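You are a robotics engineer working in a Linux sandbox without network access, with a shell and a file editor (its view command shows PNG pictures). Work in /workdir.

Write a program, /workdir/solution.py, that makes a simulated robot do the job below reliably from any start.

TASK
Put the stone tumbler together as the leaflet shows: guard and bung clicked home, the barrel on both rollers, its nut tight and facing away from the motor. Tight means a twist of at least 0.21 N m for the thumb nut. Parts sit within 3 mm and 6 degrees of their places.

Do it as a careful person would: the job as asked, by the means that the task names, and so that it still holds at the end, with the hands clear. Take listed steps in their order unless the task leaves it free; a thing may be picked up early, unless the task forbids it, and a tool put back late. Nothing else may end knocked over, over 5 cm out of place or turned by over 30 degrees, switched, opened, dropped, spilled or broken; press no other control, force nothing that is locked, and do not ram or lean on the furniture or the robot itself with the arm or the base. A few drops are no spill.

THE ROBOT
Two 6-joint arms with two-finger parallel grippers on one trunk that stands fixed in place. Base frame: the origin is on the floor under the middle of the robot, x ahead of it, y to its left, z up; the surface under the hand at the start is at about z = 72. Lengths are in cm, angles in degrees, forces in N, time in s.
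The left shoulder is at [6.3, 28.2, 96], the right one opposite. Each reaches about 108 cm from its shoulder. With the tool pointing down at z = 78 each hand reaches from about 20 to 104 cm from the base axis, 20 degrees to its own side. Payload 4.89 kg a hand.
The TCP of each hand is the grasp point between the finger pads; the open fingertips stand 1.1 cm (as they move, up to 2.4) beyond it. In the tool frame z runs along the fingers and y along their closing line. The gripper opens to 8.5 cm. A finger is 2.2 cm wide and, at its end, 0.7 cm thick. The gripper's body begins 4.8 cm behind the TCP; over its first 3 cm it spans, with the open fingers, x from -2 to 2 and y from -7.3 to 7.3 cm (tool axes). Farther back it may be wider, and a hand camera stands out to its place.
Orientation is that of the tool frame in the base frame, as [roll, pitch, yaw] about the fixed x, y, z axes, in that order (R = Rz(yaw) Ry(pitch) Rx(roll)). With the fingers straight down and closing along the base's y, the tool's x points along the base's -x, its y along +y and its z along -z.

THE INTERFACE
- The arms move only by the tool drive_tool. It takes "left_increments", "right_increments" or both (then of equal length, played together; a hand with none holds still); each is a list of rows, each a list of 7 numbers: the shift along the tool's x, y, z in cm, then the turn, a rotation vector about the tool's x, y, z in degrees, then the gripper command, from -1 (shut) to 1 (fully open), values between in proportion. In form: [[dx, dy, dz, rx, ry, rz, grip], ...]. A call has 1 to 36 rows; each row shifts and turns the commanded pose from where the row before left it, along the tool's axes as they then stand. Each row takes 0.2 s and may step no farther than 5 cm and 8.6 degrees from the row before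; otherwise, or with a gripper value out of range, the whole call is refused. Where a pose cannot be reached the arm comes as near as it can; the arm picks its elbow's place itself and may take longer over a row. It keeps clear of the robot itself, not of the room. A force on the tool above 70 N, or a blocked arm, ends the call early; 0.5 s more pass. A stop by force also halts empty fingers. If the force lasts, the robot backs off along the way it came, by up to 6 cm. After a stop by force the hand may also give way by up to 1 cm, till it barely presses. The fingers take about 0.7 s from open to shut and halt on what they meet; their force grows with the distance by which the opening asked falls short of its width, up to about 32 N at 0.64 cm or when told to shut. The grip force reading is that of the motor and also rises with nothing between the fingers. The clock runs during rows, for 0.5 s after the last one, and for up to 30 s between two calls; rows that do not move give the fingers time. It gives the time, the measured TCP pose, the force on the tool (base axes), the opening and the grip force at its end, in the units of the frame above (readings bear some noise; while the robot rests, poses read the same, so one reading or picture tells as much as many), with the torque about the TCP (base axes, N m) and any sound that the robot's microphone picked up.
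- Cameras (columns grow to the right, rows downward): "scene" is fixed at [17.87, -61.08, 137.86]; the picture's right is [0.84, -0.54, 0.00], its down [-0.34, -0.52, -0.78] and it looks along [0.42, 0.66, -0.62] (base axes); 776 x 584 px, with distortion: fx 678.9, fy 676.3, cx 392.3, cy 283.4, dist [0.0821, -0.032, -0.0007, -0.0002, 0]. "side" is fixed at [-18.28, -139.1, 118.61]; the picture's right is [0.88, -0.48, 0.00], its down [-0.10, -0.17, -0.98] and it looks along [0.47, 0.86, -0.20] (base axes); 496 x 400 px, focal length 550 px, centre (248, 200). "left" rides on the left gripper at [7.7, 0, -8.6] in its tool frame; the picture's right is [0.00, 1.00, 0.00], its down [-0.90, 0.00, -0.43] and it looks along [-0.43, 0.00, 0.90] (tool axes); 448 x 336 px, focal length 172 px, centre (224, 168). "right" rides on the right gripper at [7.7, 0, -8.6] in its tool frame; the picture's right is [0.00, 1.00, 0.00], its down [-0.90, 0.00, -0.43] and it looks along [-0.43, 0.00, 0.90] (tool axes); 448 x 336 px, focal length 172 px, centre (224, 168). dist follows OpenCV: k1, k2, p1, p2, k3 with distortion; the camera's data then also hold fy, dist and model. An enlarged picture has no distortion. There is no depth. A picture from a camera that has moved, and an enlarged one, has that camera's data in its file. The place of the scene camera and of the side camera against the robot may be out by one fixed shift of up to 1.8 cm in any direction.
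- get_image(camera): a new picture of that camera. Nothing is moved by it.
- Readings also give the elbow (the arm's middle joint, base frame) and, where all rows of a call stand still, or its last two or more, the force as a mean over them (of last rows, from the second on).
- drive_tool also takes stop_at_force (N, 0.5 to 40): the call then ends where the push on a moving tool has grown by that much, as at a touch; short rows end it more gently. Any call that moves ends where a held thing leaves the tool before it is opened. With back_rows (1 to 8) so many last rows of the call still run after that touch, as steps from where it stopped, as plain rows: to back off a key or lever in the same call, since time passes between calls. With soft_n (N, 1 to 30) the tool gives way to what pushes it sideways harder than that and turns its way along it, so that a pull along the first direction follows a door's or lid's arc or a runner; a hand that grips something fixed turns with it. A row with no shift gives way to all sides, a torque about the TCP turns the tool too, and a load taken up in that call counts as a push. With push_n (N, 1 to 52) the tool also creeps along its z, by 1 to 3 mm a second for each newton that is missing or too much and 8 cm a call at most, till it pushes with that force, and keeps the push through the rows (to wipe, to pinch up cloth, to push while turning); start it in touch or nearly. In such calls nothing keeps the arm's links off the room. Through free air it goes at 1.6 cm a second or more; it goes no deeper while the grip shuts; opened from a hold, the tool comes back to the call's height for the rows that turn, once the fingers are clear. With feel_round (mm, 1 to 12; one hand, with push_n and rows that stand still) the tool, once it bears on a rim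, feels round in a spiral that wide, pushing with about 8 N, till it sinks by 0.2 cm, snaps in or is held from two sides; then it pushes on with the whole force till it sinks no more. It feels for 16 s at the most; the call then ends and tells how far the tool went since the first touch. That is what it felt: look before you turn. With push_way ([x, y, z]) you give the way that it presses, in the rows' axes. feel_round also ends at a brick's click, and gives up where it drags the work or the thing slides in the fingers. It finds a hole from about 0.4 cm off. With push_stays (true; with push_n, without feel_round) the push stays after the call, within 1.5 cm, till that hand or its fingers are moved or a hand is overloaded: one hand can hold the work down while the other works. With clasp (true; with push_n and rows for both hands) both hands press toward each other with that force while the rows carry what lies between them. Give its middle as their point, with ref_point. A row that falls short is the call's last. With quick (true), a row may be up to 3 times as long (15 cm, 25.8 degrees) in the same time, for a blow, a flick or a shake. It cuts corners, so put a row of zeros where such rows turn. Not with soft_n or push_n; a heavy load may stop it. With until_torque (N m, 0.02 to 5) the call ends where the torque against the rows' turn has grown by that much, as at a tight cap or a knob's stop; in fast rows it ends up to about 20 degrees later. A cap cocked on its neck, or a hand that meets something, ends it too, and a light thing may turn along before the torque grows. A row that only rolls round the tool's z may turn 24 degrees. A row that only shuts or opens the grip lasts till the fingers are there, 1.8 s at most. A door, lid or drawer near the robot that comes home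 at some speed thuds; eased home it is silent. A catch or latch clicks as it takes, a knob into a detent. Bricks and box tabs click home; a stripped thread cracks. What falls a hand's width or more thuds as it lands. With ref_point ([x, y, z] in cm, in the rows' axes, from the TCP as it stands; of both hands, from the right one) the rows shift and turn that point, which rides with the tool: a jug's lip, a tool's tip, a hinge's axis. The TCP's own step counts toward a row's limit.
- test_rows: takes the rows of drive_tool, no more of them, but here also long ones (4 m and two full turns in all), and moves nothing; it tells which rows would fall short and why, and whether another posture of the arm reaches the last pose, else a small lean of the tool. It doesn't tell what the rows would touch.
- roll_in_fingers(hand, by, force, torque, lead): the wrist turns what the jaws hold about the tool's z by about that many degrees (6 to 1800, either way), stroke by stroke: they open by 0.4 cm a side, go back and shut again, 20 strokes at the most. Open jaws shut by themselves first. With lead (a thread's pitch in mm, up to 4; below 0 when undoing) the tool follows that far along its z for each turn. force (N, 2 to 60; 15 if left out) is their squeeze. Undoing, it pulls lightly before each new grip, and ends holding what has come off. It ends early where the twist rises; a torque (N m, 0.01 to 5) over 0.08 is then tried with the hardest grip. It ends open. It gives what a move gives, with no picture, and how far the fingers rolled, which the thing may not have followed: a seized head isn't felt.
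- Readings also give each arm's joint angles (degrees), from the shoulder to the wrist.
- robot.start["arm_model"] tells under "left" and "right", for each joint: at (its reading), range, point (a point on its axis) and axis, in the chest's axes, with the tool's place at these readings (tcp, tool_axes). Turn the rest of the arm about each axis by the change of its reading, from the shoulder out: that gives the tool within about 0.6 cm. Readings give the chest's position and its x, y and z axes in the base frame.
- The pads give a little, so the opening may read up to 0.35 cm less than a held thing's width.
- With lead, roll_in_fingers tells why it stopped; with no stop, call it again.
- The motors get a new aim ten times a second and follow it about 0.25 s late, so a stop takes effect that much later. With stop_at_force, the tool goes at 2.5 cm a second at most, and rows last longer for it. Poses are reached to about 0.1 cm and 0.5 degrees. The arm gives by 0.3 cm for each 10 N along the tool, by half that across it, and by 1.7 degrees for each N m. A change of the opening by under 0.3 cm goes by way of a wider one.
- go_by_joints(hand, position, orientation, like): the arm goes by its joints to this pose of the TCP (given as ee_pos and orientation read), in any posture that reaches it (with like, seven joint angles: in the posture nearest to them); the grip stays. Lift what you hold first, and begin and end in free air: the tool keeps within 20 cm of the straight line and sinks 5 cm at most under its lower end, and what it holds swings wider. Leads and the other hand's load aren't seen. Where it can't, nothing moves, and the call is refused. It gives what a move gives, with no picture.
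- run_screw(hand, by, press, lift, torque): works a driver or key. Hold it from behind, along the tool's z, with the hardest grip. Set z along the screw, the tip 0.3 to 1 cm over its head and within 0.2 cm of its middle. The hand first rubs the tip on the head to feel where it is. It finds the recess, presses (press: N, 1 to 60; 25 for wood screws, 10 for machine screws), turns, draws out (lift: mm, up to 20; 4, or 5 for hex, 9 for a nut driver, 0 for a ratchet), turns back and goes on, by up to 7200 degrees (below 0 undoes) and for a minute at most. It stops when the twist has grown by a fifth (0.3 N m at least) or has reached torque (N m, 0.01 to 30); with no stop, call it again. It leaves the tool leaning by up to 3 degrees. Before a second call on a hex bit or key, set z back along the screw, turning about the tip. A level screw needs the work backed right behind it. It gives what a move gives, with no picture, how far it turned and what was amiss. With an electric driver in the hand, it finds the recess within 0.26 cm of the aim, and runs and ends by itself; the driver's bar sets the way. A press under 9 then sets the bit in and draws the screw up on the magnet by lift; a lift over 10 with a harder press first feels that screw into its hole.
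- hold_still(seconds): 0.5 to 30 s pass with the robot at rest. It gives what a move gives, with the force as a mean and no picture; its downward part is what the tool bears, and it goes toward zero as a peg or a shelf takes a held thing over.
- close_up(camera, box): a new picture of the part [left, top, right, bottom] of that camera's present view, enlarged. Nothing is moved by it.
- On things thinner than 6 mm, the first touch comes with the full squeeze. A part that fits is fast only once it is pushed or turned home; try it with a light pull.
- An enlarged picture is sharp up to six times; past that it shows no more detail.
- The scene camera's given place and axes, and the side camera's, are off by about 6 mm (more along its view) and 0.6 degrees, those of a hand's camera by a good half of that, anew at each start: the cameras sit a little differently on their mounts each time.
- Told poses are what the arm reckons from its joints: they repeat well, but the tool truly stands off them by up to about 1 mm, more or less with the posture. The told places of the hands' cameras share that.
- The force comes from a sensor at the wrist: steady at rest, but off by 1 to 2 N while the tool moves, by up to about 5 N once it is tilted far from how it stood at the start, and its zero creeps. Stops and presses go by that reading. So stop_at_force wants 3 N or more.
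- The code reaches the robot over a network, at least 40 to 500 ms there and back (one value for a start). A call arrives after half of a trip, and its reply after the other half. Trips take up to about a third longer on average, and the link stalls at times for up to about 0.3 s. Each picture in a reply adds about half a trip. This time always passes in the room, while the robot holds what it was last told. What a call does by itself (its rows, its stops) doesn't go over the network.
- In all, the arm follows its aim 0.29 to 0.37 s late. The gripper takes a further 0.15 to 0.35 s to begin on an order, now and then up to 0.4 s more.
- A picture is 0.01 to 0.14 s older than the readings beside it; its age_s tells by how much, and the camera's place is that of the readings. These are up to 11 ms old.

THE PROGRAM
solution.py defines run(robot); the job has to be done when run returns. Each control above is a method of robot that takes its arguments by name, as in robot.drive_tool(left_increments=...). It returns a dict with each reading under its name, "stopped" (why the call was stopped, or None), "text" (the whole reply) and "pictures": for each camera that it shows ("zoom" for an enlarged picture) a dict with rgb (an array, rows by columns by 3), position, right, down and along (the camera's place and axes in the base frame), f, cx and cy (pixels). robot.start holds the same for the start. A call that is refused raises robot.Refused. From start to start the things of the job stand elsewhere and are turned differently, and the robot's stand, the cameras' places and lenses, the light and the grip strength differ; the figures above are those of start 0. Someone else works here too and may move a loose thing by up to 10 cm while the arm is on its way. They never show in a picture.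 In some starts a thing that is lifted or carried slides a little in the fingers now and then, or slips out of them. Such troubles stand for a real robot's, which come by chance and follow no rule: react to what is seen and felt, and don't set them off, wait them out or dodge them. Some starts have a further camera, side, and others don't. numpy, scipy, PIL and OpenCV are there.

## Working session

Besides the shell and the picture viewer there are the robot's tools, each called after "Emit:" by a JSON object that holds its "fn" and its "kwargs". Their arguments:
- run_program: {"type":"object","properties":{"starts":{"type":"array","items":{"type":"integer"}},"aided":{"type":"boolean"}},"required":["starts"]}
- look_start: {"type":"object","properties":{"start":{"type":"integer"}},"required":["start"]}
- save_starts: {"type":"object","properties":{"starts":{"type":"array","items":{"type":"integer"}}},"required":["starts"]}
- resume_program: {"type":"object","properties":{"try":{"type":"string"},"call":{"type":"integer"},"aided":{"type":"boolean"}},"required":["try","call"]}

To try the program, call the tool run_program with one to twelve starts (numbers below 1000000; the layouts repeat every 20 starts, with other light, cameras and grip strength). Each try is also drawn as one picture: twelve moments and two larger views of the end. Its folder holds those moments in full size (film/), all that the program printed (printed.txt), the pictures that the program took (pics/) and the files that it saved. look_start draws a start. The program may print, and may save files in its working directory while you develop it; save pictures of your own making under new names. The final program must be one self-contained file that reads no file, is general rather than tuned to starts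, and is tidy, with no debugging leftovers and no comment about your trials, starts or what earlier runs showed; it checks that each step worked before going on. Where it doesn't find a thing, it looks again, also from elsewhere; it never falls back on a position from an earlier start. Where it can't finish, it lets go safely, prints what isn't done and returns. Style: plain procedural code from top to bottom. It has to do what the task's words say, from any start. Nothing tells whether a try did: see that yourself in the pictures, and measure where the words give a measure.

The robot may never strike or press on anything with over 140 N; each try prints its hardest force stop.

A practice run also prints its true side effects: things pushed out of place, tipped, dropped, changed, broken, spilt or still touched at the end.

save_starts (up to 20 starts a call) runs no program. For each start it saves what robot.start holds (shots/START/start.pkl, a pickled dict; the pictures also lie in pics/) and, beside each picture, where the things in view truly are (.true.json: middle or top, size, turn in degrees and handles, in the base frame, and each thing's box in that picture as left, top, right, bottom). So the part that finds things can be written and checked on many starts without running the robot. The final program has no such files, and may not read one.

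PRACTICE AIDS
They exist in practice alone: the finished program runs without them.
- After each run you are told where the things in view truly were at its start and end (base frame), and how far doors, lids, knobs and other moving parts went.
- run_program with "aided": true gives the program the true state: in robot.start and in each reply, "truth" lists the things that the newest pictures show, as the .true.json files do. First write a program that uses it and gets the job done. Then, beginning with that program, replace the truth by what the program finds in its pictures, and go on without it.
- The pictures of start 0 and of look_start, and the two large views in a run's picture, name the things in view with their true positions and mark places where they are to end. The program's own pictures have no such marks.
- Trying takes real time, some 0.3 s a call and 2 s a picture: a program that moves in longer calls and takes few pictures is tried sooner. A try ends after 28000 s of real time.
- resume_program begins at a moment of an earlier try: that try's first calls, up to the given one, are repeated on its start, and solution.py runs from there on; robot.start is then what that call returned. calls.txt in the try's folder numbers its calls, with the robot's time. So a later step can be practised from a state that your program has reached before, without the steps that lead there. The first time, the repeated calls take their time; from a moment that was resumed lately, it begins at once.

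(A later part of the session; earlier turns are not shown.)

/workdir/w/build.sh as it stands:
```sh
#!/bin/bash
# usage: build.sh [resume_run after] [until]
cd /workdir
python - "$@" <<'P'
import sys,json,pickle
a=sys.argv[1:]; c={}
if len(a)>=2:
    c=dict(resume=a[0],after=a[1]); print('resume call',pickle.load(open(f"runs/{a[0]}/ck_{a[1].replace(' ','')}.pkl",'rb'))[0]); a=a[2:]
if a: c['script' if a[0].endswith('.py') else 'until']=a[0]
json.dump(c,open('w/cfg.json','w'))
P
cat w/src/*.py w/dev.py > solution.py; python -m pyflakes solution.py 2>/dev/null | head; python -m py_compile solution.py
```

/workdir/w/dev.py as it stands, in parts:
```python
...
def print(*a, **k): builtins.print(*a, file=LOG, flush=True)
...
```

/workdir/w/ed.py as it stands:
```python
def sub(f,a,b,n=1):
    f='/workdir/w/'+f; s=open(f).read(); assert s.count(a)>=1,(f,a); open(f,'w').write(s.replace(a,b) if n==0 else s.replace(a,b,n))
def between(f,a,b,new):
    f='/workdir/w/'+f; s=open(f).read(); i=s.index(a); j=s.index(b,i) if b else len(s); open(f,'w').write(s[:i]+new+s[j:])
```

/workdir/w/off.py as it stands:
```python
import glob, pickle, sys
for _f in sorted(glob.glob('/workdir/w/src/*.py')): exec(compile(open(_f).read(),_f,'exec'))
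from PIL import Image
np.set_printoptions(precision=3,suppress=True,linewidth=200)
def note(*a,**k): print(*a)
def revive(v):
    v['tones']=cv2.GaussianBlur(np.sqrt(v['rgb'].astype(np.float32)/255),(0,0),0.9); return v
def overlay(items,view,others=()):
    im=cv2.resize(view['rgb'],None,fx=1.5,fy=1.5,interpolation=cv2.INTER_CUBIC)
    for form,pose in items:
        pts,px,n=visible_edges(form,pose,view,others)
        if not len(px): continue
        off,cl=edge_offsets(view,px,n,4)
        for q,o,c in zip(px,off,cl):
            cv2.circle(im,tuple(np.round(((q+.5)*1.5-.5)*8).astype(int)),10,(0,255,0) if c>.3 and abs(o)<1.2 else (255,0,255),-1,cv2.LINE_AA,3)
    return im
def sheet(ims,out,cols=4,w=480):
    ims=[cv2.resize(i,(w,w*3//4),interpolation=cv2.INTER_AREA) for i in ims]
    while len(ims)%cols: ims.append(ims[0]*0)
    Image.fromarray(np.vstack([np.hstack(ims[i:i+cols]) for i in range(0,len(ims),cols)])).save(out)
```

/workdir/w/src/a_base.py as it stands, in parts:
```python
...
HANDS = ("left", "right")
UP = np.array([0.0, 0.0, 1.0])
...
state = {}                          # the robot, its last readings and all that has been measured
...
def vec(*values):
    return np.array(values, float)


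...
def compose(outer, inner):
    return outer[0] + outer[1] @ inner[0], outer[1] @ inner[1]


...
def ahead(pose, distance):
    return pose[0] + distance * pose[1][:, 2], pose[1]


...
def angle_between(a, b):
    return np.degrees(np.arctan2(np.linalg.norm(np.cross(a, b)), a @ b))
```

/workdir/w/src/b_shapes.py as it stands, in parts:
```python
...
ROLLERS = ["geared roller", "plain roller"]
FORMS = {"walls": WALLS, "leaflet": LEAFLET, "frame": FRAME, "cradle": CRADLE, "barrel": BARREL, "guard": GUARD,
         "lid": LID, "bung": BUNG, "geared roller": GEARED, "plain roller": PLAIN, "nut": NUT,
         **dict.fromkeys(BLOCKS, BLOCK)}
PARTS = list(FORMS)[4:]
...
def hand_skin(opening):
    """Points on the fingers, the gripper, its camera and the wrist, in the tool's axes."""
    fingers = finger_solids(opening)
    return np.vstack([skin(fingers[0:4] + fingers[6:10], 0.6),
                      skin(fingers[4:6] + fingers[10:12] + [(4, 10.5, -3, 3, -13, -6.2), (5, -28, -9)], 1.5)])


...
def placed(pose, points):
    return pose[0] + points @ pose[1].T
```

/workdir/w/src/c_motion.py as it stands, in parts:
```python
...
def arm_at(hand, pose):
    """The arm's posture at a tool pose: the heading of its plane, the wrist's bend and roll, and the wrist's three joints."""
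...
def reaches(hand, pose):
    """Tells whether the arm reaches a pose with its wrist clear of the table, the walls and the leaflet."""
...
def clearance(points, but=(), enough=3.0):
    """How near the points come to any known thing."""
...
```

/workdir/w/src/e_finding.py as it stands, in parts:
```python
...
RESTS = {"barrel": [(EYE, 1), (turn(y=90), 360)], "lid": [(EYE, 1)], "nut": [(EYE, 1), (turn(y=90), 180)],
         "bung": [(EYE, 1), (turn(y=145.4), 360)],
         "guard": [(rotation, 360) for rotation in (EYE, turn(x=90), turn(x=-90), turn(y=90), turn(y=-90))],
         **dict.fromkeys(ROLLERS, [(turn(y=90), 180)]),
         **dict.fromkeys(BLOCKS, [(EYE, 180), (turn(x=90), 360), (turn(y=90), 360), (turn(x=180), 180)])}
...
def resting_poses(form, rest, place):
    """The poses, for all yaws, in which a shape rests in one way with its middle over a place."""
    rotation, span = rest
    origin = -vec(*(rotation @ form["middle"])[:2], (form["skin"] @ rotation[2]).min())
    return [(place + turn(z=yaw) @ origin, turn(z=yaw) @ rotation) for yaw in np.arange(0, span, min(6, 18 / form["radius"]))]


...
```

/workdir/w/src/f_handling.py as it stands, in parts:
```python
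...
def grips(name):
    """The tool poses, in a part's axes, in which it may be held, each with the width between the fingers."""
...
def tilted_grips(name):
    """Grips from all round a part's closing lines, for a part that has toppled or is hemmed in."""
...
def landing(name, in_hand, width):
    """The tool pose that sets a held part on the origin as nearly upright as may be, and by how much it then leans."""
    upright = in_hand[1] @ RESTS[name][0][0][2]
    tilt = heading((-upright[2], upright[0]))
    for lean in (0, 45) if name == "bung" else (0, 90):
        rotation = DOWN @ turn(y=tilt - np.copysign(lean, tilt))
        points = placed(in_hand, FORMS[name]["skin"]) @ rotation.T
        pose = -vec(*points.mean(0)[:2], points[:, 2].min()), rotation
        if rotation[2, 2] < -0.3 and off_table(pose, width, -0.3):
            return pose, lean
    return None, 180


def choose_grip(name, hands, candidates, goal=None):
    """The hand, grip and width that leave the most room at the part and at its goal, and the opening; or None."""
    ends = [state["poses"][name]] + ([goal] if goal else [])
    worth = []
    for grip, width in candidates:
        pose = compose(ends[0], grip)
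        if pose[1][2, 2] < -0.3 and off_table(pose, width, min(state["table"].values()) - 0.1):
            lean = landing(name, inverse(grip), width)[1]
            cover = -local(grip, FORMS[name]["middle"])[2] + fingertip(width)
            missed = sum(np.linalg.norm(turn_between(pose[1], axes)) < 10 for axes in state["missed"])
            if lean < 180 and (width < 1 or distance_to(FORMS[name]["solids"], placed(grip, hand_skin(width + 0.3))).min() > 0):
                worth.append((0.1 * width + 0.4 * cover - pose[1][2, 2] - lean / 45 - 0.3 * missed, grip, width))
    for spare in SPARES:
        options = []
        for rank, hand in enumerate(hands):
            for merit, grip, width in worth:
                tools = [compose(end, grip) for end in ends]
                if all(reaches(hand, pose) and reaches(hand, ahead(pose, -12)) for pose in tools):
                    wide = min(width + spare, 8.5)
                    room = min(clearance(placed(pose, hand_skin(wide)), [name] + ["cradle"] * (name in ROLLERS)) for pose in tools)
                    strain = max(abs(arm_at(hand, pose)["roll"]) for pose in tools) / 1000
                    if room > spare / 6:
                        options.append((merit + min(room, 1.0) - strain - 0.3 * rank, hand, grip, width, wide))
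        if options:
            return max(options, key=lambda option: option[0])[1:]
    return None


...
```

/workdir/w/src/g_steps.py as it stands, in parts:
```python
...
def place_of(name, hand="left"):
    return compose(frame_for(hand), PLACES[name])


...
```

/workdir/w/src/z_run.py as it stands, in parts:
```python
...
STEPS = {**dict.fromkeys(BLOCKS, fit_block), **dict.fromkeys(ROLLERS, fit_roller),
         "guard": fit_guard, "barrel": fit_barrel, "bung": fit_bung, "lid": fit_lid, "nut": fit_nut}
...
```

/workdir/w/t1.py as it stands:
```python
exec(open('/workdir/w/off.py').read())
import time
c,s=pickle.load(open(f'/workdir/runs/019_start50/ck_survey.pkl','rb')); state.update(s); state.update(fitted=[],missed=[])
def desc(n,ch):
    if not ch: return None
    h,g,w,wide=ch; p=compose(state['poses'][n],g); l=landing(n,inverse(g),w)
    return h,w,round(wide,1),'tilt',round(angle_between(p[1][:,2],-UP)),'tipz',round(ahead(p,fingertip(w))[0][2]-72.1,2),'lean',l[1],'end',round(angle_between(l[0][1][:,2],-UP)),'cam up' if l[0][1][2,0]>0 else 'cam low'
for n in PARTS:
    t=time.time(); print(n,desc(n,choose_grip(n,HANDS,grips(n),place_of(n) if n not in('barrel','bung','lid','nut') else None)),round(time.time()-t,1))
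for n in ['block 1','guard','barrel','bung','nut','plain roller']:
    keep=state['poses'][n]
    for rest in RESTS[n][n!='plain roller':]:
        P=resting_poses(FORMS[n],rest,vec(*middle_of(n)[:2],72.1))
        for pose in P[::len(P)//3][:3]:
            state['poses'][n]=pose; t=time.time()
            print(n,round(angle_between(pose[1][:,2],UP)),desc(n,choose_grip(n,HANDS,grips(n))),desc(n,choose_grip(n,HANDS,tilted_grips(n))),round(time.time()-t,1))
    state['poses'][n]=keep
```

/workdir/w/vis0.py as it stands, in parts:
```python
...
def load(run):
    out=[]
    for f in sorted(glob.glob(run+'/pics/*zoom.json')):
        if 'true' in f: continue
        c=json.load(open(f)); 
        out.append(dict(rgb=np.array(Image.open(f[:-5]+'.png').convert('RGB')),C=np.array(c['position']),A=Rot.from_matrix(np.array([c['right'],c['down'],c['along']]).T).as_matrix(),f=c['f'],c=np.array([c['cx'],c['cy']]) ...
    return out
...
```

```bash
cd /workdir/w; cat > e1.py <<'E'
exec(open('/workdir/w/ed.py').read())
sub('src/f_handling.py','for lean in (0, 45) if name == "bung" else (0, 90):','for lean in (0, 45, 145) if name == "bung" else (0, 90, 180):')
sub('src/f_handling.py','    return None, 180\n','    return None, None\n')
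sub('src/f_handling.py','if lean < 180 and (','if lean is not None and (')
E
python e1.py; cat > t2.py <<'E'
exec(open('/workdir/w/t1.py').read().split('for n in PARTS')[0])
n='plain roller'
print({k:v[0].round(1) for k,v in state['poses'].items()})
for g,w in grips(n):
  for h in HANDS:
    for end in (state['poses'][n],place_of(n)):
        p=compose(end,g); a=arm_at(h,p); print(h,reaches(h,p),reaches(h,ahead(p,-12)),round(a['roll']),a['joints'][2].round(),round(clearance(placed(p,hand_skin(4.0)),[n,'cradle']),2))
for n in ['block 1','nut']:
    keep=state['poses'][n]
    for rest in RESTS[n][1:]:
        P=resting_poses(FORMS[n],rest,vec(40,-15,72.1))
        for pose in P[::len(P)//3][:3]:
            state['poses'][n]=pose; t=time.time()
            print(n,round(angle_between(pose[1][:,2],UP)),desc(n,choose_grip(n,HANDS,tilted_grips(n))),round(time.time()-t,1))
    state['poses'][n]=keep
E
python t2.py
```

```text
{'walls': array([94. , 58.8, 72. ]), 'frame': array([56.5,  1.2, 72.2]), 'leaflet': array([72.3, -9.5, 72. ]), 'barrel': array([ 69.9, -43.9,  72.1]), 'guard': array([40.8,  6.5, 72.2]), 'lid': array([ 38.9, -36.1,  72.1]), 'bung': array([39. , -6.4, 72.2]), 'geared roller': array([53.4, 26.3, 74.7]), 'plain roller': array([53.1, 19.9, 74.7]), 'nut': array([ 56.7, -30.5,  72.1]), 'block 1': array([66.6, -2.2, 72.2]), 'block 2': array([68.3,  6.4, 72.2]), 'block 3': array([ 49.7, -31. ,  72.1]), 'block 4': array([ 30.1, -15.3,  72.1]), 'cradle': array([53.2, 23.1, 72. ])}
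left False False -173 [ 46.  35. 100.] -1.63
left True True 119 [ 57.  14. 104.] 1.86
right True True 134 [ 55.   3. 100.] -1.63
right True True 66 [ 56. -19. 104.] 1.86
left True True 7 [ 46.  35. 100.] -1.63
left True True -61 [ 57.  14. 104.] 1.86
right True True -46 [ 55.   3. 100.] -1.63
right True True -114 [ 56. -19. 104.] 1.86
block 1 90 ('left', 2.4, 4.2, 'tilt', 30, 'tipz', np.float64(0.71), 'lean', 0, 'end', 60, 'cam up') 0.1
block 1 90 ('left', 2.4, 4.2, 'tilt', 0, 'tipz', np.float64(0.35), 'lean', 90, 'end', 0, 'cam up') 0.1
block 1 90 ('left', 2.4, 4.2, 'tilt', 30, 'tipz', np.float64(0.71), 'lean', 0, 'end', 60, 'cam up') 0.1
block 1 90 ('left', 1.6, 3.4, 'tilt', 0, 'tipz', np.float64(0.3), 'lean', 90, 'end', 0, 'cam up') 0.2
block 1 90 ('left', 1.6, 3.4, 'tilt', 30, 'tipz', np.float64(0.81), 'lean', 0, 'end', 60, 'cam up') 0.2
block 1 90 ('left', 1.6, 3.4, 'tilt', 30, 'tipz', np.float64(0.81), 'lean', 0, 'end', 60, 'cam up') 0.2
block 1 180 ('left', 1.6, 3.4, 'tilt', 30, 'tipz', np.float64(0.66), 'lean', 90, 'end', 60, 'cam up') 0.3
block 1 180 ('left', 1.6, 3.4, 'tilt', 30, 'tipz', np.float64(0.66), 'lean', 90, 'end', 60, 'cam up') 0.3
block 1 180 ('left', 1.6, 3.4, 'tilt', 30, 'tipz', np.float64(0.66), 'lean', 90, 'end', 60, 'cam up') 0.3
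nut 90 ('left', 2.9, 4.7, 'tilt', 30, 'tipz', np.float64(1.35), 'lean', 0, 'end', 60, 'cam up') 0.2
nut 90 ('left', 2.9, 4.7, 'tilt', 30, 'tipz', np.float64(1.35), 'lean', 0, 'end', 60, 'cam up') 0.3
nut 90 ('left', 2.9, 4.7, 'tilt', 30, 'tipz', np.float64(0.66), 'lean', 0, 'end', 60, 'cam up') 0.2
```

```bash
cd /workdir/w; cat > e1.py <<'E'
exec(open('/workdir/w/ed.py').read())
sub('src/f_handling.py','[name] + ["cradle"] * (name in ROLLERS))','[name])')
E
python e1.py; cat > t2.py <<'E'
exec(open('/workdir/w/t1.py').read().split('for n in PARTS')[0])
for f in sorted(glob.glob('/workdir/runs/01[89]*/ck_survey.pkl')):
    c,s=pickle.load(open(f,'rb')); state.update(s); state.update(fitted=[],missed=[]); out=[]
    for n in STEPS:
        if n not in state['poses']: out.append((n,'missing')); continue
        lv=n in('barrel','bung','lid','nut')
        ch=choose_grip(n,['right'] if lv else HANDS,grips(n),None if lv else place_of(n))
        if not ch or ch[3]-ch[2]<1.5: out.append((n,desc(n,ch),desc(n,choose_grip(n,HANDS,grips(n)) or choose_grip(n,HANDS,tilted_grips(n)))))
        state['poses'][n]=place_of(n)
    print(f[14:26],out)
E
python t2.py; ./build.sh
```

```text
018_start25/ []
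018_start27/ []
019_start41/ []
019_start44/ []
019_start45/ []
019_start46/ []
019_start49/ [('block 4', None, ('left', 1.6, 3.4, 'tilt', 30, 'tipz', np.float64(0.8), 'lean', 0, 'end', 30, 'cam low')), ('plain roller', None, ('left', 2.2, 4.0, 'tilt', 15, 'tipz', np.float64(1.88), 'lean', 0, 'end', 0, 'cam up'))]
019_start50/ [('block 2', ('left', 2.4, 3.4, 'tilt', 0, 'tipz', np.float64(1.19), 'lean', 0, 'end', 0, 'cam low'), ('left', 2.4, 3.4, 'tilt', 0, 'tipz', np.float64(1.19), 'lean', 0, 'end', 0, 'cam low')), ('plain roller', None, ('left', 2.2, 3.2, 'tilt', 15, 'tipz', np.float64(1.98), 'lean', 0, 'end', 0, 'cam up'))]
```

Emit:
{"fn": "run_program", "kwargs": {"starts": [48,49,50,51,52,53,54,55,56,57,58,59], "aided": true}}

```text
start 48: the program ran to its end; ended at 1506 s after 718 calls; force stops 0; side effects: none; picture: runs/026_start48/film.png
truly, at the start (base frame, cm): bearing block middle [60.0, -9.2, 73.4], turned -50.0 degrees; bearing block middle [67.6, 20.6, 73.4], turned 132.0 degrees; bearing block middle [83.2, 2.4, 73.4], turned 93.0 degrees; bearing block middle [58.1, 6.1, 73.4], turned -141.0 degrees; geared roller middle [66.5, 34.2, 74.5], turned -100.0 degrees; plain roller middle [66.5, 27.7, 74.5], turned -100.0 degrees; tumbler barrel middle [76.3, -23.1, 77.0], turned 110.0 degrees; barrel lid middle [68.2, -38.3, 73.2], turned -142.0 degrees; gear guard middle [56.5, 0.7, 75.3], turned -88.0 degrees; rubber bung middle [53.2, -21.0, 73.7], turned -81.0 degrees; thumb nut middle [85.0, -13.6, 72.8], turned 79.0 degrees; roller cradle middle [67.0, 31.0, 73.2], turned -100.0 degrees; tumbler frame middle [71.5, 1.3, 76.7], turned -90.0 degrees
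truly, at the end (base frame, cm): bearing block middle [74.8, -10.2, 76.9], turned -84.0 degrees; bearing block middle [66.8, 4.1, 76.9], turned 96.0 degrees; bearing block middle [73.3, 4.7, 76.9], turned 96.0 degrees; bearing block middle [68.3, -10.9, 76.9], turned 96.0 degrees; geared roller middle [67.4, -2.3, 77.6], turned -174.0 degrees; plain roller middle [74.1, -2.8, 77.6], turned -174.0 degrees; tumbler barrel middle [70.8, -3.0, 82.0], turned 6.0 degrees; barrel lid middle [71.3, -8.6, 81.9], turned -174.0 degrees; gear guard middle [67.3, 7.3, 78.3], turned -84.0 degrees; rubber bung middle [71.4, -8.9, 82.0], turned -174.0 degrees; thumb nut middle [71.5, -10.7, 82.0], turned 6.0 degrees; marble sample middle [54.0, -65.0, 72.8], turned -86.0 degrees; sample mailer left inner wall middle [44.5, -73.3, 72.1], turned to 0.0 degrees (shut 90.0, open 0.0); sample mailer left wall top middle [44.5, -76.5, 72.1], turned to 0.0 degrees (shut 90.0, open 0.0)
truly, parts that move: sample mailer left inner wall turns from 90 (shut) to 0 (open) degrees: 0 at the start, 0 to 0 on the way, 0 at the end; sample mailer left wall top turns from 90 (shut) to 0 (open) degrees: 0 at the start, 0 to 0 on the way, 0 at the end; sample mailer left lid wing turns from 90 (shut) to 0 (open) degrees: 0 at the start, 0 to 0 on the way, 0 at the end; sample mailer left back ear turns from 90 (shut) to 0 (open) degrees: 0 at the start, 0 to 0 on the way, 0 at the end
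DONE 718 calls 1656 s

start 49: the program ran to its end; ended at 1709 s after 744 calls; force stops 0; side effects: none; picture: runs/026_start49/film.png
truly, at the start (base frame, cm): bearing block middle [64.8, 44.5, 73.4], turned 126.0 degrees; bearing block middle [45.0, 12.0, 73.4], turned 38.0 degrees; bearing block middle [46.6, 28.3, 73.4], turned -138.0 degrees; bearing block middle [29.1, -1.5, 73.4], turned -118.0 degrees; geared roller middle [67.1, 37.9, 74.5], turned -98.0 degrees; plain roller middle [67.3, 31.4, 74.5], turned -98.0 degrees; tumbler barrel middle [78.4, -28.9, 77.0], turned -173.0 degrees; barrel lid middle [47.0, -23.4, 73.2], turned 166.0 degrees; gear guard middle [44.7, 23.1, 75.3], turned -77.0 degrees; rubber bung middle [52.8, -10.7, 73.7], turned -29.0 degrees; thumb nut middle [67.3, -9.3, 72.8], turned 85.0 degrees; tumbler frame middle [61.5, 11.3, 76.7], turned -90.0 degrees; leaflet middle [85.6, 2.9, 85.3], turned -89.0 degrees; roller cradle middle [67.7, 34.6, 73.2], turned -98.0 degrees
truly, at the end (base frame, cm): bearing block middle [61.0, 14.7, 76.9], turned 104.0 degrees; bearing block middle [54.7, 13.1, 76.9], turned -76.0 degrees; bearing block middle [58.4, -1.5, 76.9], turned -76.0 degrees; bearing block middle [64.7, 0.2, 76.9], turned 104.0 degrees; geared roller middle [56.2, 7.0, 77.6], turned -166.0 degrees; plain roller middle [62.9, 7.4, 77.6], turned 15.0 degrees; tumbler barrel middle [59.6, 6.7, 82.0], turned -157.0 degrees; barrel lid middle [61.1, 1.2, 82.0], turned 14.0 degrees; gear guard middle [54.7, 16.4, 78.3], turned -76.0 degrees; rubber bung middle [61.2, 0.9, 82.0], turned -165.0 degrees; thumb nut middle [61.6, -0.7, 82.0], turned 14.0 degrees; marble sample middle [44.0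, -55.0, 72.8], turned -86.0 degrees; sample mailer left inner wall middle [34.5, -63.3, 72.1], turned to 0.0 degrees (shut 90.0, open 0.0); sample mailer left wall top middle [34.5, -66.5, 72.1], turned to 0.0 degrees (shut 90.0, open 0.0); marble sample middle [51.5, -55.0, 72.8], turned -95.0 degrees; sample mailer left outer wall middle [34.5, -69.7, 72.1], turned to -0.0 degrees (shut 90.0, open 0.0)
truly, parts that move: sample mailer left inner wall turns from 90 (shut) to 0 (open) degrees: 0 at the start, 0 to 0 on the way, 0 at the end; sample mailer left wall top turns from 90 (shut) to 0 (open) degrees: 0 at the start, 0 to 0 on the way, 0 at the end; sample mailer left outer wall turns from 90 (shut) to 0 (open) degrees: -0 at the start, -0 to -0 on the way, -0 at the end
DONE 744 calls 1955 s

start 50: the program ran to its end; ended at 807 s after 413 calls; force stops 0; side effects: none; picture: runs/026_start50/film.png
truly, at the start (base frame, cm): bearing block middle [66.6, -2.2, 73.4], turned -173.0 degrees; bearing block middle [30.2, -15.4, 73.4], turned -74.0 degrees; bearing block middle [68.3, 6.5, 73.4], turned 132.0 degrees; bearing block middle [49.8, -31.0, 73.4], turned 7.0 degrees; geared roller middle [52.4, 26.4, 74.5], turned -93.0 degrees; plain roller middle [53.1, 19.9, 74.5], turned -93.0 degrees; tumbler barrel middle [70.0, -44.0, 77.0], turned 90.0 degrees; barrel lid middle [39.0, -36.2, 73.2], turned 79.0 degrees; gear guard middle [40.8, 6.6, 75.3], turned -141.0 degrees; rubber bung middle [39.1, -6.3, 73.7], turned 165.0 degrees; thumb nut middle [56.8, -30.5, 72.8], turned 143.0 degrees; tumbler frame middle [56.5, 1.3, 76.7], turned -90.0 degrees; roller cradle middle [53.3, 23.2, 73.2], turned -93.0 degrees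; leaflet middle [82.3, -9.0, 85.3], turned -88.0 degrees; marble sample middle [54.0, -65.0, 72.8], turned -87.0 degrees; marble sample middle [46.5, -65.0, 72.8], turned -95.0 degrees
truly, at the end (base frame, cm): bearing block middle [59.7, 4.5, 77.0], turned 90.0 degrees; bearing block middle [59.7, -10.5, 77.0], turned -89.0 degrees; bearing block middle [53.3, 4.5, 76.9], turned 90.0 degrees; bearing block middle [53.3, -10.5, 76.9], turned -90.0 degrees; geared roller middle [53.2, -1.8, 77.6], turned -180.0 degrees; plain roller middle [34.0, 38.1, 73.1], turned 0.0 degrees; tumbler barrel middle [70.0, -44.0, 77.0], turned 90.0 degrees; barrel lid middle [39.0, -36.2, 73.2], turned 79.0 degrees; gear guard middle [40.8, 6.6, 75.3], turned -141.0 degrees; rubber bung middle [39.1, -6.3, 73.7], turned 165.0 degrees; thumb nut middle [56.8, -30.5, 72.8], turned 143.0 degrees; marble sample middle [39.0, -65.0, 72.8], turned -86.0 degrees; marble sample middle [46.5, -65.0, 72.8], turned -95.0 degrees; roller cradle middle [53.3, 23.2, 73.2], turned -93.0 degrees; sample mailer left inner wall middle [29.5, -73.3, 72.1], turned to 0.0 degrees (shut 90.0, open 0.0); marble sample middle [54.0, -65.0, 72.8], turned -87.0 degrees
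truly, parts that move: sample mailer left inner wall turns from 90 (shut) to 0 (open) degrees: 0 at the start, 0 to 0 on the way, 0 at the end; sample mailer left wall top turns from 90 (shut) to 0 (open) degrees: 0 at the start, 0 to 0 on the way, 0 at the end
NOT DONE 413 calls 610 s

start 51: the program ran to its end; ended at 1105 s after 563 calls; force stops 0; side effects: none; picture: runs/026_start51/film.png
truly, at the start (base frame, cm): bearing block middle [73.1, 0.7, 73.4], turned 167.0 degrees; bearing block middle [72.7, 10.3, 73.4], turned 43.0 degrees; bearing block middle [46.1, 11.8, 73.4], turned 152.0 degrees; bearing block middle [42.1, -17.8, 73.4], turned -134.0 degrees; geared roller middle [57.8, 30.3, 74.5], turned -97.0 degrees; plain roller middle [58.1, 23.8, 74.5], turned -97.0 degrees; tumbler barrel middle [43.4, -0.9, 77.0], turned -34.0 degrees; barrel lid middle [61.7, -32.0, 73.2], turned 9.0 degrees; gear guard middle [75.4, 33.6, 75.3], turned 82.0 degrees; rubber bung middle [85.4, -30.7, 73.7], turned 47.0 degrees; thumb nut middle [52.8, -18.4, 72.8], turned 179.0 degrees; tumbler frame middle [61.5, 1.3, 76.7], turned -90.0 degrees; roller cradle middle [58.5, 27.1, 73.2], turned -97.0 degrees; leaflet middle [86.8, 0.3, 85.3], turned -90.0 degrees
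truly, at the end (base frame, cm): bearing block middle [63.6, 4.9, 76.9], turned 94.0 degrees; bearing block middle [58.3, -10.6, 76.9], turned -86.0 degrees; bearing block middle [57.1, 4.4, 76.9], turned 94.0 degrees; bearing block middle [64.8, -10.1, 76.9], turned 94.0 degrees; geared roller middle [57.6, -2.0, 77.6], turned -176.0 degrees; plain roller middle [64.2, -2.5, 77.6], turned -176.0 degrees; tumbler barrel middle [61.0, -3.3, 82.1], turned -176.0 degrees; barrel lid middle [61.7, -32.0, 73.2], turned 9.0 degrees; gear guard middle [57.8, 7.6, 78.3], turned -85.0 degrees; rubber bung middle [85.4, -30.7, 73.7], turned 47.0 degrees; thumb nut middle [52.8, -18.4, 72.8], turned 179.0 degrees; marble sample middle [44.0, -65.0, 72.8], turned -86.0 degrees; marble sample middle [51.5, -65.0, 72.8], turned -95.0 degrees; sample mailer left inner wall middle [34.5, -73.3, 72.1], turned to 0.0 degrees (shut 90.0, open 0.0); roller cradle middle [58.5, 27.0, 73.2], turned -97.0 degrees; sample mailer left wall top middle [34.5, -76.5, 72.1], turned to 0.0 degrees (shut 90.0, open 0.0)
truly, parts that move: sample mailer left inner wall turns from 90 (shut) to 0 (open) degrees: 0 at the start, 0 to 0 on the way, 0 at the end; sample mailer left wall top turns from 90 (shut) to 0 (open) degrees: 0 at the start, 0 to 0 on the way, 0 at the end
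NOT DONE 563 calls 905 s

start 52: the program ran to its end; ended at 1297 s after 659 calls; force stops 0; side effects: none; picture: runs/026_start52/film.png
truly, at the start (base frame, cm): bearing block middle [68.4, 11.7, 73.4], turned 114.0 degrees; bearing block middle [68.8, 20.7, 73.4], turned -125.0 degrees; bearing block middle [27.8, 13.8, 73.4], turned 40.0 degrees; bearing block middle [71.6, -20.4, 73.4], turned 116.0 degrees; geared roller middle [46.8, 35.2, 74.5], turned -72.0 degrees; plain roller middle [49.8, 29.4, 74.5], turned -72.0 degrees; tumbler barrel middle [47.9, -31.7, 77.0], turned -33.0 degrees; barrel lid middle [35.4, -9.9, 73.2], turned 102.0 degrees; gear guard middle [41.2, 3.5, 75.3], turned -109.0 degrees; rubber bung middle [50.7, -17.9, 73.7], turned -128.0 degrees; thumb nut middle [75.8, -26.1, 72.8], turned -159.0 degrees; tumbler frame middle [56.5, 6.3, 76.7], turned -90.0 degrees; roller cradle middle [48.8, 32.5, 73.2], turned -72.0 degrees; leaflet middle [82.9, 4.0, 85.3], turned -90.0 degrees
truly, at the end (base frame, cm): bearing block middle [53.4, -6.0, 76.9], turned 100.0 degrees; bearing block middle [59.9, -4.9, 76.9], turned 100.0 degrees; bearing block middle [50.8, 8.8, 76.9], turned -80.0 degrees; bearing block middle [57.2, 9.9, 76.9], turned 100.0 degrees; geared roller middle [51.8, 2.5, 77.6], turned -170.0 degrees; plain roller middle [58.6, 2.5, 77.6], turned 10.0 degrees; tumbler barrel middle [55.3, 1.9, 82.0], turned -170.0 degrees; barrel lid middle [56.3, -3.6, 82.0], turned 10.0 degrees; gear guard middle [51.1, 12.0, 78.3], turned -79.0 degrees; rubber bung middle [56.4, -3.9, 82.0], turned -170.0 degrees; thumb nut middle [56.7, -5.6, 82.0], turned -170.0 degrees; marble sample middle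 [39.0, -60.0, 72.8], turned -86.0 degrees; roller cradle middle [48.8, 32.5, 73.2], turned -72.0 degrees; marble sample middle [46.5, -60.0, 72.8], turned -95.0 degrees; sample mailer left inner wall middle [29.5, -68.3, 72.1], turned to 0.0 degrees (shut 90.0, open 0.0); marble sample middle [54.0, -60.0, 72.8], turned -87.0 degrees
truly, parts that move: sample mailer left inner wall turns from 90 (shut) to 0 (open) degrees: 0 at the start, 0 to 0 on the way, 0 at the end
DONE 659 calls 1527 s

start 53: the program ran to its end; ended at 1400 s after 678 calls; force stops 0; side effects: none; picture: runs/026_start53/film.png
truly, at the start (base frame, cm): bearing block middle [44.1, 12.3, 73.4], turned -152.0 degrees; bearing block middle [53.5, 8.6, 73.4], turned -48.0 degrees; bearing block middle [46.3, 2.2, 73.4], turned 42.0 degrees; bearing block middle [66.8, -14.0, 73.4], turned -23.0 degrees; geared roller middle [72.6, 39.4, 74.5], turned -104.0 degrees; plain roller middle [72.1, 33.0, 74.5], turned -104.0 degrees; tumbler barrel middle [71.7, -24.6, 77.0], turned -124.0 degrees; barrel lid middle [43.1, -20.8, 73.2], turned 40.0 degrees; gear guard middle [54.2, 15.1, 75.3], turned 163.0 degrees; rubber bung middle [56.7, -14.9, 73.7], turned 125.0 degrees; thumb nut middle [42.7, -7.5, 72.8], turned 16.0 degrees; roller cradle middle [72.9, 36.1, 73.2], turned -104.0 degrees; tumbler frame middle [66.5, 6.3, 76.7], turned -90.0 degrees; marble sample middle [64.0, -60.0, 72.8], turned -87.0 degrees; leaflet middle [91.5, 4.5, 85.3], turned -90.0 degrees; marble sample middle [56.5, -60.0, 72.8], turned -95.0 degrees
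truly, at the end (base frame, cm): bearing block middle [69.7, -4.9, 76.9], turned 100.0 degrees; bearing block middle [63.3, -6.0, 76.9], turned -80.0 degrees; bearing block middle [60.7, 8.7, 76.9], turned -80.0 degrees; bearing block middle [67.1, 9.9, 76.9], turned -80.0 degrees; geared roller middle [61.7, 2.4, 77.6], turned -170.0 degrees; plain roller middle [68.5, 2.5, 77.6], turned -170.0 degrees; tumbler barrel middle [65.2, 2.0, 82.1], turned -170.0 degrees; barrel lid middle [66.2, -3.6, 82.0], turned 11.0 degrees; gear guard middle [61.0, 12.0, 78.3], turned -80.0 degrees; rubber bung middle [66.3, -3.9, 82.0], turned 10.0 degrees; thumb nut middle [66.6, -5.6, 82.0], turned 10.0 degrees; marble sample middle [49.0, -60.0, 72.8], turned -86.0 degrees; sample mailer left inner wall middle [39.5, -68.3, 72.1], turned to 0.0 degrees (shut 90.0, open 0.0); sample mailer left wall top middle [39.5, -71.5, 72.1], turned to 0.0 degrees (shut 90.0, open 0.0); marble sample middle [56.5, -60.0, 72.8], turned -95.0 degrees; sample mailer left outer wall middle [39.5, -74.7, 72.1], turned to -0.0 degrees (shut 90.0, open 0.0)
truly, parts that move: sample mailer left inner wall turns from 90 (shut) to 0 (open) degrees: 0 at the start, 0 to 0 on the way, 0 at the end; sample mailer left wall top turns from 90 (shut) to 0 (open) degrees: 0 at the start, 0 to 0 on the way, 0 at the end; sample mailer left outer wall turns from 90 (shut) to 0 (open) degrees: -0 at the start, -0 to -0 on the way, -0 at the end
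DONE 678 calls 1587 s

start 54: the program ran to its end; ended at 1637 s after 853 calls; force stops 0; side effects: none; picture: runs/026_start54/film.png
truly, at the start (base frame, cm): bearing block middle [38.4, -1.2, 73.4], turned -20.0 degrees; bearing block middle [74.0, 26.7, 73.4], turned 69.0 degrees; bearing block middle [54.9, 16.1, 73.4], turned -141.0 degrees; bearing block middle [43.0, 11.3, 73.4], turned 110.0 degrees; geared roller middle [58.0, 35.2, 74.5], turned -96.0 degrees; plain roller middle [58.5, 28.8, 74.5], turned -96.0 degrees; tumbler barrel middle [73.0, -19.1, 77.0], turned -121.0 degrees; barrel lid middle [68.6, -36.7, 73.2], turned -85.0 degrees; gear guard middle [47.1, 3.2, 75.3], turned 10.0 degrees; rubber bung middle [53.9, -29.2, 73.7], turned -42.0 degrees; thumb nut middle [56.5, -18.1, 72.8], turned -159.0 degrees; roller cradle middle [58.8, 32.0, 73.2], turned -96.0 degrees; tumbler frame middle [66.5, 6.3, 76.7], turned -90.0 degrees
truly, at the end (base frame, cm): bearing block middle [63.4, -6.0, 76.9], turned -81.0 degrees; bearing block middle [69.8, -5.0, 76.9], turned -81.0 degrees; bearing block middle [67.4, 9.9, 76.9], turned 99.0 degrees; bearing block middle [61.0, 8.8, 76.9], turned 99.0 degrees; geared roller middle [61.9, 2.7, 77.6], turned -171.0 degrees; plain roller middle [68.7, 2.5, 77.6], turned -171.0 degrees; tumbler barrel middle [65.3, 2.1, 82.1], turned -170.0 degrees; barrel lid middle [66.3, -3.5, 81.9], turned -171.0 degrees; gear guard middle [61.4, 12.1, 78.3], turned -80.0 degrees; rubber bung middle [66.3, -3.8, 82.0], turned -171.0 degrees; thumb nut middle [66.6, -5.5, 82.0], turned -171.0 degrees; marble sample middle [49.0, -60.0, 72.8], turned -86.0 degrees; sample mailer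 left inner wall middle [39.5, -68.3, 72.1], turned to 0.0 degrees (shut 90.0, open 0.0); sample mailer left wall top middle [39.5, -71.5, 72.1], turned to 0.0 degrees (shut 90.0, open 0.0); marble sample middle [56.5, -60.0, 72.8], turned -95.0 degrees; roller cradle middle [58.8, 32.0, 73.2], turned -96.0 degrees
truly, parts that move: sample mailer left inner wall turns from 90 (shut) to 0 (open) degrees: 0 at the start, 0 to 0 on the way, 0 at the end; sample mailer left wall top turns from 90 (shut) to 0 (open) degrees: 0 at the start, 0 to 0 on the way, 0 at the end
DONE 853 calls 2276 s

start 55: the program ran to its end; ended at 1355 s after 663 calls; force stops 0; side effects: none; picture: runs/026_start55/film.png
truly, at the start (base frame, cm): bearing block middle [74.2, 2.1, 73.4], turned 155.0 degrees; bearing block middle [40.3, 21.9, 73.4], turned 51.0 degrees; bearing block middle [71.8, 20.3, 73.4], turned 67.0 degrees; bearing block middle [53.4, 28.7, 73.4], turned -3.0 degrees; geared roller middle [70.1, 43.4, 74.5], turned -105.0 degrees; plain roller middle [69.5, 36.9, 74.5], turned -105.0 degrees; tumbler barrel middle [66.0, -29.4, 77.0], turned -42.0 degrees; barrel lid middle [38.6, -20.9, 73.2], turned -74.0 degrees; gear guard middle [46.2, 24.0, 75.3], turned 7.0 degrees; rubber bung middle [32.1, 9.7, 73.7], turned -101.0 degrees; thumb nut middle [61.7, -10.9, 72.8], turned 93.0 degrees; tumbler frame middle [61.5, 11.3, 76.7], turned -90.0 degrees; roller cradle middle [70.4, 40.1, 73.2], turned -105.0 degrees; leaflet middle [87.9, 9.0, 85.3], turned -90.0 degrees
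truly, at the end (base frame, cm): bearing block middle [61.0, 14.9, 76.9], turned 104.0 degrees; bearing block middle [64.5, 0.3, 76.9], turned -76.0 degrees; bearing block middle [58.2, -1.3, 76.9], turned -76.0 degrees; bearing block middle [54.7, 13.3, 76.9], turned -76.0 degrees; geared roller middle [56.1, 7.1, 77.6], turned -166.0 degrees; plain roller middle [62.8, 7.7, 77.6], turned 14.0 degrees; tumbler barrel middle [59.5, 7.0, 82.0], turned -166.0 degrees; barrel lid middle [60.9, 1.5, 81.9], turned -166.0 degrees; gear guard middle [54.8, 16.6, 78.3], turned -77.0 degrees; rubber bung middle [61.0, 1.2, 82.0], turned -166.0 degrees; thumb nut middle [61.4, -0.5, 82.0], turned 14.0 degrees; marble sample middle [44.0, -55.0, 72.8], turned -86.0 degrees; sample mailer left inner wall middle [34.5, -63.3, 72.1], turned to 0.0 degrees (shut 90.0, open 0.0); sample mailer left wall top middle [34.5, -66.5, 72.1], turned to 0.0 degrees (shut 90.0, open 0.0); marble sample middle [51.5, -55.0, 72.8], turned -95.0 degrees; sample mailer left outer wall middle [34.5, -69.7, 72.1], turned to -0.0 degrees (shut 90.0, open 0.0)
truly, parts that move: sample mailer left inner wall turns from 90 (shut) to 0 (open) degrees: 0 at the start, 0 to 0 on the way, 0 at the end; sample mailer left front ear turns from 90 (shut) to 0 (open) degrees: -0 at the start, -0 to -0 on the way, -0 at the end; sample mailer left back ear turns from 90 (shut) to 0 (open) degrees: 0 at the start, 0 to 0 on the way, 0 at the end; sample mailer left lid wing turns from 90 (shut) to 0 (open) degrees: 0 at the start, 0 to 0 on the way, 0 at the end; sample mailer left wall top turns from 90 (shut) to 0 (open) degrees: 0 at the start, 0 to 0 on the way, 0 at the end; sample mailer left outer wall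 turns from 90 (shut) to 0 (open) degrees: -0 at the start, -0 to -0 on the way, -0 at the end
DONE 663 calls 1534 s

start 56: the program ran to its end; ended at 1667 s after 738 calls; force stops 0; side effects: none; picture: runs/026_start56/film.png
truly, at the start (base frame, cm): bearing block middle [53.6, 16.3, 73.4], turned -49.0 degrees; bearing block middle [60.8, -27.3, 73.4], turned -179.0 degrees; bearing block middle [52.6, 7.7, 73.4], turned -179.0 degrees; bearing block middle [55.5, 11.9, 73.4], turned 149.0 degrees; geared roller middle [62.9, 32.9, 74.5], turned -79.0 degrees; plain roller middle [65.1, 26.9, 74.5], turned -79.0 degrees; tumbler barrel middle [69.6, -24.8, 77.0], turned 5.0 degrees; barrel lid middle [62.5, -44.8, 73.2], turned -119.0 degrees; gear guard middle [77.4, 8.9, 75.3], turned -5.0 degrees; rubber bung middle [44.1, 0.6, 73.7], turned -26.0 degrees; thumb nut middle [37.8, -26.0, 72.8], turned 164.0 degrees; roller cradle middle [64.5, 30.1, 73.2], turned -79.0 degrees; leaflet middle [91.9, -6.1, 85.3], turned -91.0 degrees; tumbler frame middle [66.5, 1.3, 76.7], turned -90.0 degrees
truly, at the end (base frame, cm): bearing block middle [61.9, 4.4, 76.9], turned -85.0 degrees; bearing block middle [63.2, -10.6, 76.9], turned 95.0 degrees; bearing block middle [69.7, -10.0, 76.9], turned 95.0 degrees; bearing block middle [68.4, 4.9, 76.9], turned 95.0 degrees; geared roller middle [62.4, -2.0, 77.6], turned -175.0 degrees; plain roller middle [69.1, -2.6, 77.6], turned 5.0 degrees; tumbler barrel middle [65.8, -2.8, 82.1], turned 6.0 degrees; barrel lid middle [66.3, -8.5, 82.0], turned -175.0 degrees; gear guard middle [62.5, 7.5, 78.3], turned -84.0 degrees; rubber bung middle [66.3, -8.8, 82.1], turned -175.0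 degrees; thumb nut middle [66.5, -10.5, 82.0], turned -175.0 degrees; marble sample middle [49.0, -65.0, 72.8], turned -86.0 degrees; sample mailer left inner wall middle [39.5, -73.3, 72.1], turned to 0.0 degrees (shut 90.0, open 0.0); marble sample middle [56.5, -65.0, 72.8], turned -95.0 degrees; sample mailer left wall top middle [39.5, -76.5, 72.1], turned to 0.0 degrees (shut 90.0, open 0.0)
truly, parts that move: sample mailer left inner wall turns from 90 (shut) to 0 (open) degrees: 0 at the start, 0 to 0 on the way, 0 at the end; sample mailer left wall top turns from 90 (shut) to 0 (open) degrees: 0 at the start, 0 to 0 on the way, 0 at the end; sample mailer left lid wing turns from 90 (shut) to 0 (open) degrees: 0 at the start, 0 to 0 on the way, 0 at the end
DONE 738 calls 1985 s

start 57: the program ran to its end; ended at 1322 s after 661 calls; force stops 0; side effects: none; picture: runs/026_start57/film.png
truly, at the start (base frame, cm): bearing block middle [40.0, -0.6, 73.4], turned 84.0 degrees; bearing block middle [36.5, 6.8, 73.4], turned -158.0 degrees; bearing block middle [46.9, 23.3, 73.4], turned 81.0 degrees; bearing block middle [49.4, -3.9, 73.4], turned -33.0 degrees; geared roller middle [60.3, 32.7, 74.5], turned -112.0 degrees; plain roller middle [59.0, 26.4, 74.5], turned -112.0 degrees; tumbler barrel middle [67.2, -20.5, 77.0], turned 99.0 degrees; barrel lid middle [43.1, -36.8, 73.2], turned 29.0 degrees; gear guard middle [49.5, 12.5, 75.3], turned 42.0 degrees; rubber bung middle [45.3, -17.7, 73.7], turned -20.0 degrees; thumb nut middle [64.5, -30.8, 72.8], turned -25.0 degrees; roller cradle middle [60.2, 29.4, 73.2], turned -112.0 degrees; tumbler frame middle [61.5, 1.3, 76.7], turned -90.0 degrees; leaflet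 middle [86.8, -10.2, 85.3], turned -87.0 degrees
truly, at the end (base frame, cm): bearing block middle [64.8, -10.2, 76.9], turned -84.0 degrees; bearing block middle [58.3, -10.8, 76.9], turned 96.0 degrees; bearing block middle [63.3, 4.7, 76.9], turned -84.0 degrees; bearing block middle [56.8, 4.1, 76.9], turned -84.0 degrees; geared roller middle [57.4, -2.1, 77.6], turned -174.0 degrees; plain roller middle [64.1, -2.8, 77.6], turned 6.0 degrees; tumbler barrel middle [60.8, -2.9, 82.1], turned 6.0 degrees; barrel lid middle [61.4, -8.6, 82.0], turned 6.0 degrees; gear guard middle [57.4, 7.4, 78.3], turned -84.0 degrees; rubber bung middle [61.4, -8.9, 82.1], turned -175.0 degrees; thumb nut middle [61.6, -10.6, 82.0], turned 6.0 degrees; marble sample middle [44.0, -65.0, 72.8], turned -86.0 degrees; marble sample middle [51.5, -65.0, 72.8], turned -95.0 degrees; sample mailer left inner wall middle [34.5, -73.3, 72.1], turned to 0.0 degrees (shut 90.0, open 0.0); roller cradle middle [60.2, 29.4, 73.2], turned -111.0 degrees; sample mailer left wall top middle [34.5, -76.5, 72.1], turned to 0.0 degrees (shut 90.0, open 0.0)
truly, parts that move: sample mailer left inner wall turns from 90 (shut) to 0 (open) degrees: 0 at the start, 0 to 0 on the way, 0 at the end; sample mailer left wall top turns from 90 (shut) to 0 (open) degrees: 0 at the start, 0 to 0 on the way, 0 at the end
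DONE 661 calls 1561 s

start 58: the program ran to its end; ended at 1362 s after 686 calls; force stops 0; side effects: none; picture: runs/026_start58/film.png
truly, at the start (base frame, cm): bearing block middle [48.5, 30.3, 73.4], turned 67.0 degrees; bearing block middle [57.6, -8.6, 73.4], turned 134.0 degrees; bearing block middle [47.7, 5.6, 73.4], turned 103.0 degrees; bearing block middle [53.2, 26.2, 73.4], turned -51.0 degrees; geared roller middle [66.8, 41.1, 74.5], turned -92.0 degrees; plain roller middle [67.7, 34.7, 74.5], turned -92.0 degrees; tumbler barrel middle [87.4, -24.8, 77.0], turned -135.0 degrees; barrel lid middle [68.2, -31.3, 73.2], turned -16.0 degrees; gear guard middle [67.8, 48.9, 75.3], turned 54.0 degrees; rubber bung middle [48.3, 13.3, 73.7], turned -105.0 degrees; thumb nut middle [40.7, 4.6, 72.8], turned 39.0 degrees; roller cradle middle [67.8, 38.0, 73.2], turned -92.0 degrees; tumbler frame middle [66.5, 11.3, 76.7], turned -90.0 degrees
truly, at the end (base frame, cm): bearing block middle [59.9, 13.1, 76.9], turned -76.0 degrees; bearing block middle [63.6, -1.4, 76.9], turned 104.0 degrees; bearing block middle [69.9, 0.2, 76.9], turned 104.0 degrees; bearing block middle [66.2, 14.7, 76.9], turned -76.0 degrees; geared roller middle [61.4, 7.0, 77.6], turned -166.0 degrees; plain roller middle [68.1, 7.5, 77.6], turned -166.0 degrees; tumbler barrel middle [64.9, 6.8, 82.0], turned -165.0 degrees; barrel lid middle [66.3, 1.3, 81.9], turned -166.0 degrees; gear guard middle [60.0, 16.4, 78.3], turned -76.0 degrees; rubber bung middle [66.3, 1.0, 82.0], turned -165.0 degrees; thumb nut middle [66.8, -0.7, 82.0], turned 14.0 degrees; sample mailer left inner wall middle [39.5, -63.3, 72.1], turned to 0.0 degrees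 (shut 90.0, open 0.0); marble sample middle [49.0, -55.0, 72.8], turned -86.0 degrees; sample mailer left wall top middle [39.5, -66.5, 72.1], turned to 0.0 degrees (shut 90.0, open 0.0); sample mailer left outer wall middle [39.5, -69.7, 72.1], turned to -0.0 degrees (shut 90.0, open 0.0); sample mailer left front ear middle [31.1, -70.5, 72.1], turned to -0.0 degrees (shut 90.0, open 0.0)
truly, parts that move: sample mailer left inner wall turns from 90 (shut) to 0 (open) degrees: 0 at the start, 0 to 0 on the way, 0 at the end; sample mailer left back ear turns from 90 (shut) to 0 (open) degrees: 0 at the start, 0 to 0 on the way, 0 at the end; sample mailer left lid wing turns from 90 (shut) to 0 (open) degrees: 0 at the start, 0 to 0 on the way, 0 at the end; sample mailer left wall top turns from 90 (shut) to 0 (open) degrees: 0 at the start, 0 to 0 on the way, 0 at the end; sample mailer left outer wall turns from 90 (shut) to 0 (open) degrees: -0 at the start, -0 to -0 on the way, -0 at the end; sample mailer left front ear turns from 90 (shut) to 0 (open) degrees: -0 at the start, -0 to -0 on the way, -0 at the end
DONE 686 calls 1610 s

start 59: the program ran to its end; ended at 1319 s after 704 calls; force stops 0; side effects: none; picture: runs/026_start59/film.png
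truly, at the start (base frame, cm): bearing block middle [45.9, 23.3, 73.4], turned -13.0 degrees; bearing block middle [53.1, -15.6, 73.4], turned -172.0 degrees; bearing block middle [57.8, -12.7, 73.4], turned 75.0 degrees; bearing block middle [68.7, 9.3, 73.4], turned 158.0 degrees; geared roller middle [54.9, 36.2, 74.5], turned -69.0 degrees; plain roller middle [58.2, 30.6, 74.5], turned -69.0 degrees; tumbler barrel middle [62.7, -25.4, 77.0], turned -165.0 degrees; barrel lid middle [41.2, -36.8, 73.2], turned 112.0 degrees; gear guard middle [43.0, 12.0, 75.3], turned 49.0 degrees; rubber bung middle [31.9, -22.4, 73.7], turned 80.0 degrees; thumb nut middle [75.9, -36.3, 72.8], turned -119.0 degrees; roller cradle middle [57.0, 33.7, 73.2], turned -69.0 degrees; tumbler frame middle [56.5, 6.3, 76.7], turned -90.0 degrees; leaflet middle [82.1, 1.8, 85.3], turned -87.0 degrees
truly, at the end (base frame, cm): bearing block middle [59.8, -4.7, 76.9], turned -80.0 degrees; bearing block middle [57.2, 10.1, 76.9], turned 100.0 degrees; bearing block middle [53.4, -5.8, 76.9], turned -80.0 degrees; bearing block middle [50.8, 9.0, 76.9], turned 100.0 degrees; geared roller middle [51.8, 2.9, 77.6], turned -170.0 degrees; plain roller middle [58.6, 2.6, 77.6], turned 10.0 degrees; tumbler barrel middle [55.3, 2.2, 82.0], turned -135.0 degrees; barrel lid middle [56.3, -3.4, 81.9], turned 10.0 degrees; gear guard middle [51.1, 12.2, 78.3], turned -80.0 degrees; rubber bung middle [56.4, -3.7, 82.0], turned 10.0 degrees; thumb nut middle [56.7, -5.4, 82.0], turned -170.0 degrees; marble sample middle [39.0, -60.0, 72.8], turned -86.0 degrees; marble sample middle [46.5, -60.0, 72.8], turned -95.0 degrees; sample mailer left inner wall middle [29.5, -68.3, 72.1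], turned to 0.0 degrees (shut 90.0, open 0.0); marble sample middle [54.0, -60.0, 72.8], turned -87.0 degrees; sample mailer left wall top middle [29.5, -71.5, 72.1], turned to 0.0 degrees (shut 90.0, open 0.0)
truly, parts that move: sample mailer left inner wall turns from 90 (shut) to 0 (open) degrees: 0 at the start, 0 to 0 on the way, 0 at the end; sample mailer left lid wing turns from 90 (shut) to 0 (open) degrees: 0 at the start, 0 to 0 on the way, 0 at the end; sample mailer left wall top turns from 90 (shut) to 0 (open) degrees: 0 at the start, 0 to 0 on the way, 0 at the end
DONE 704 calls 1675 s
```

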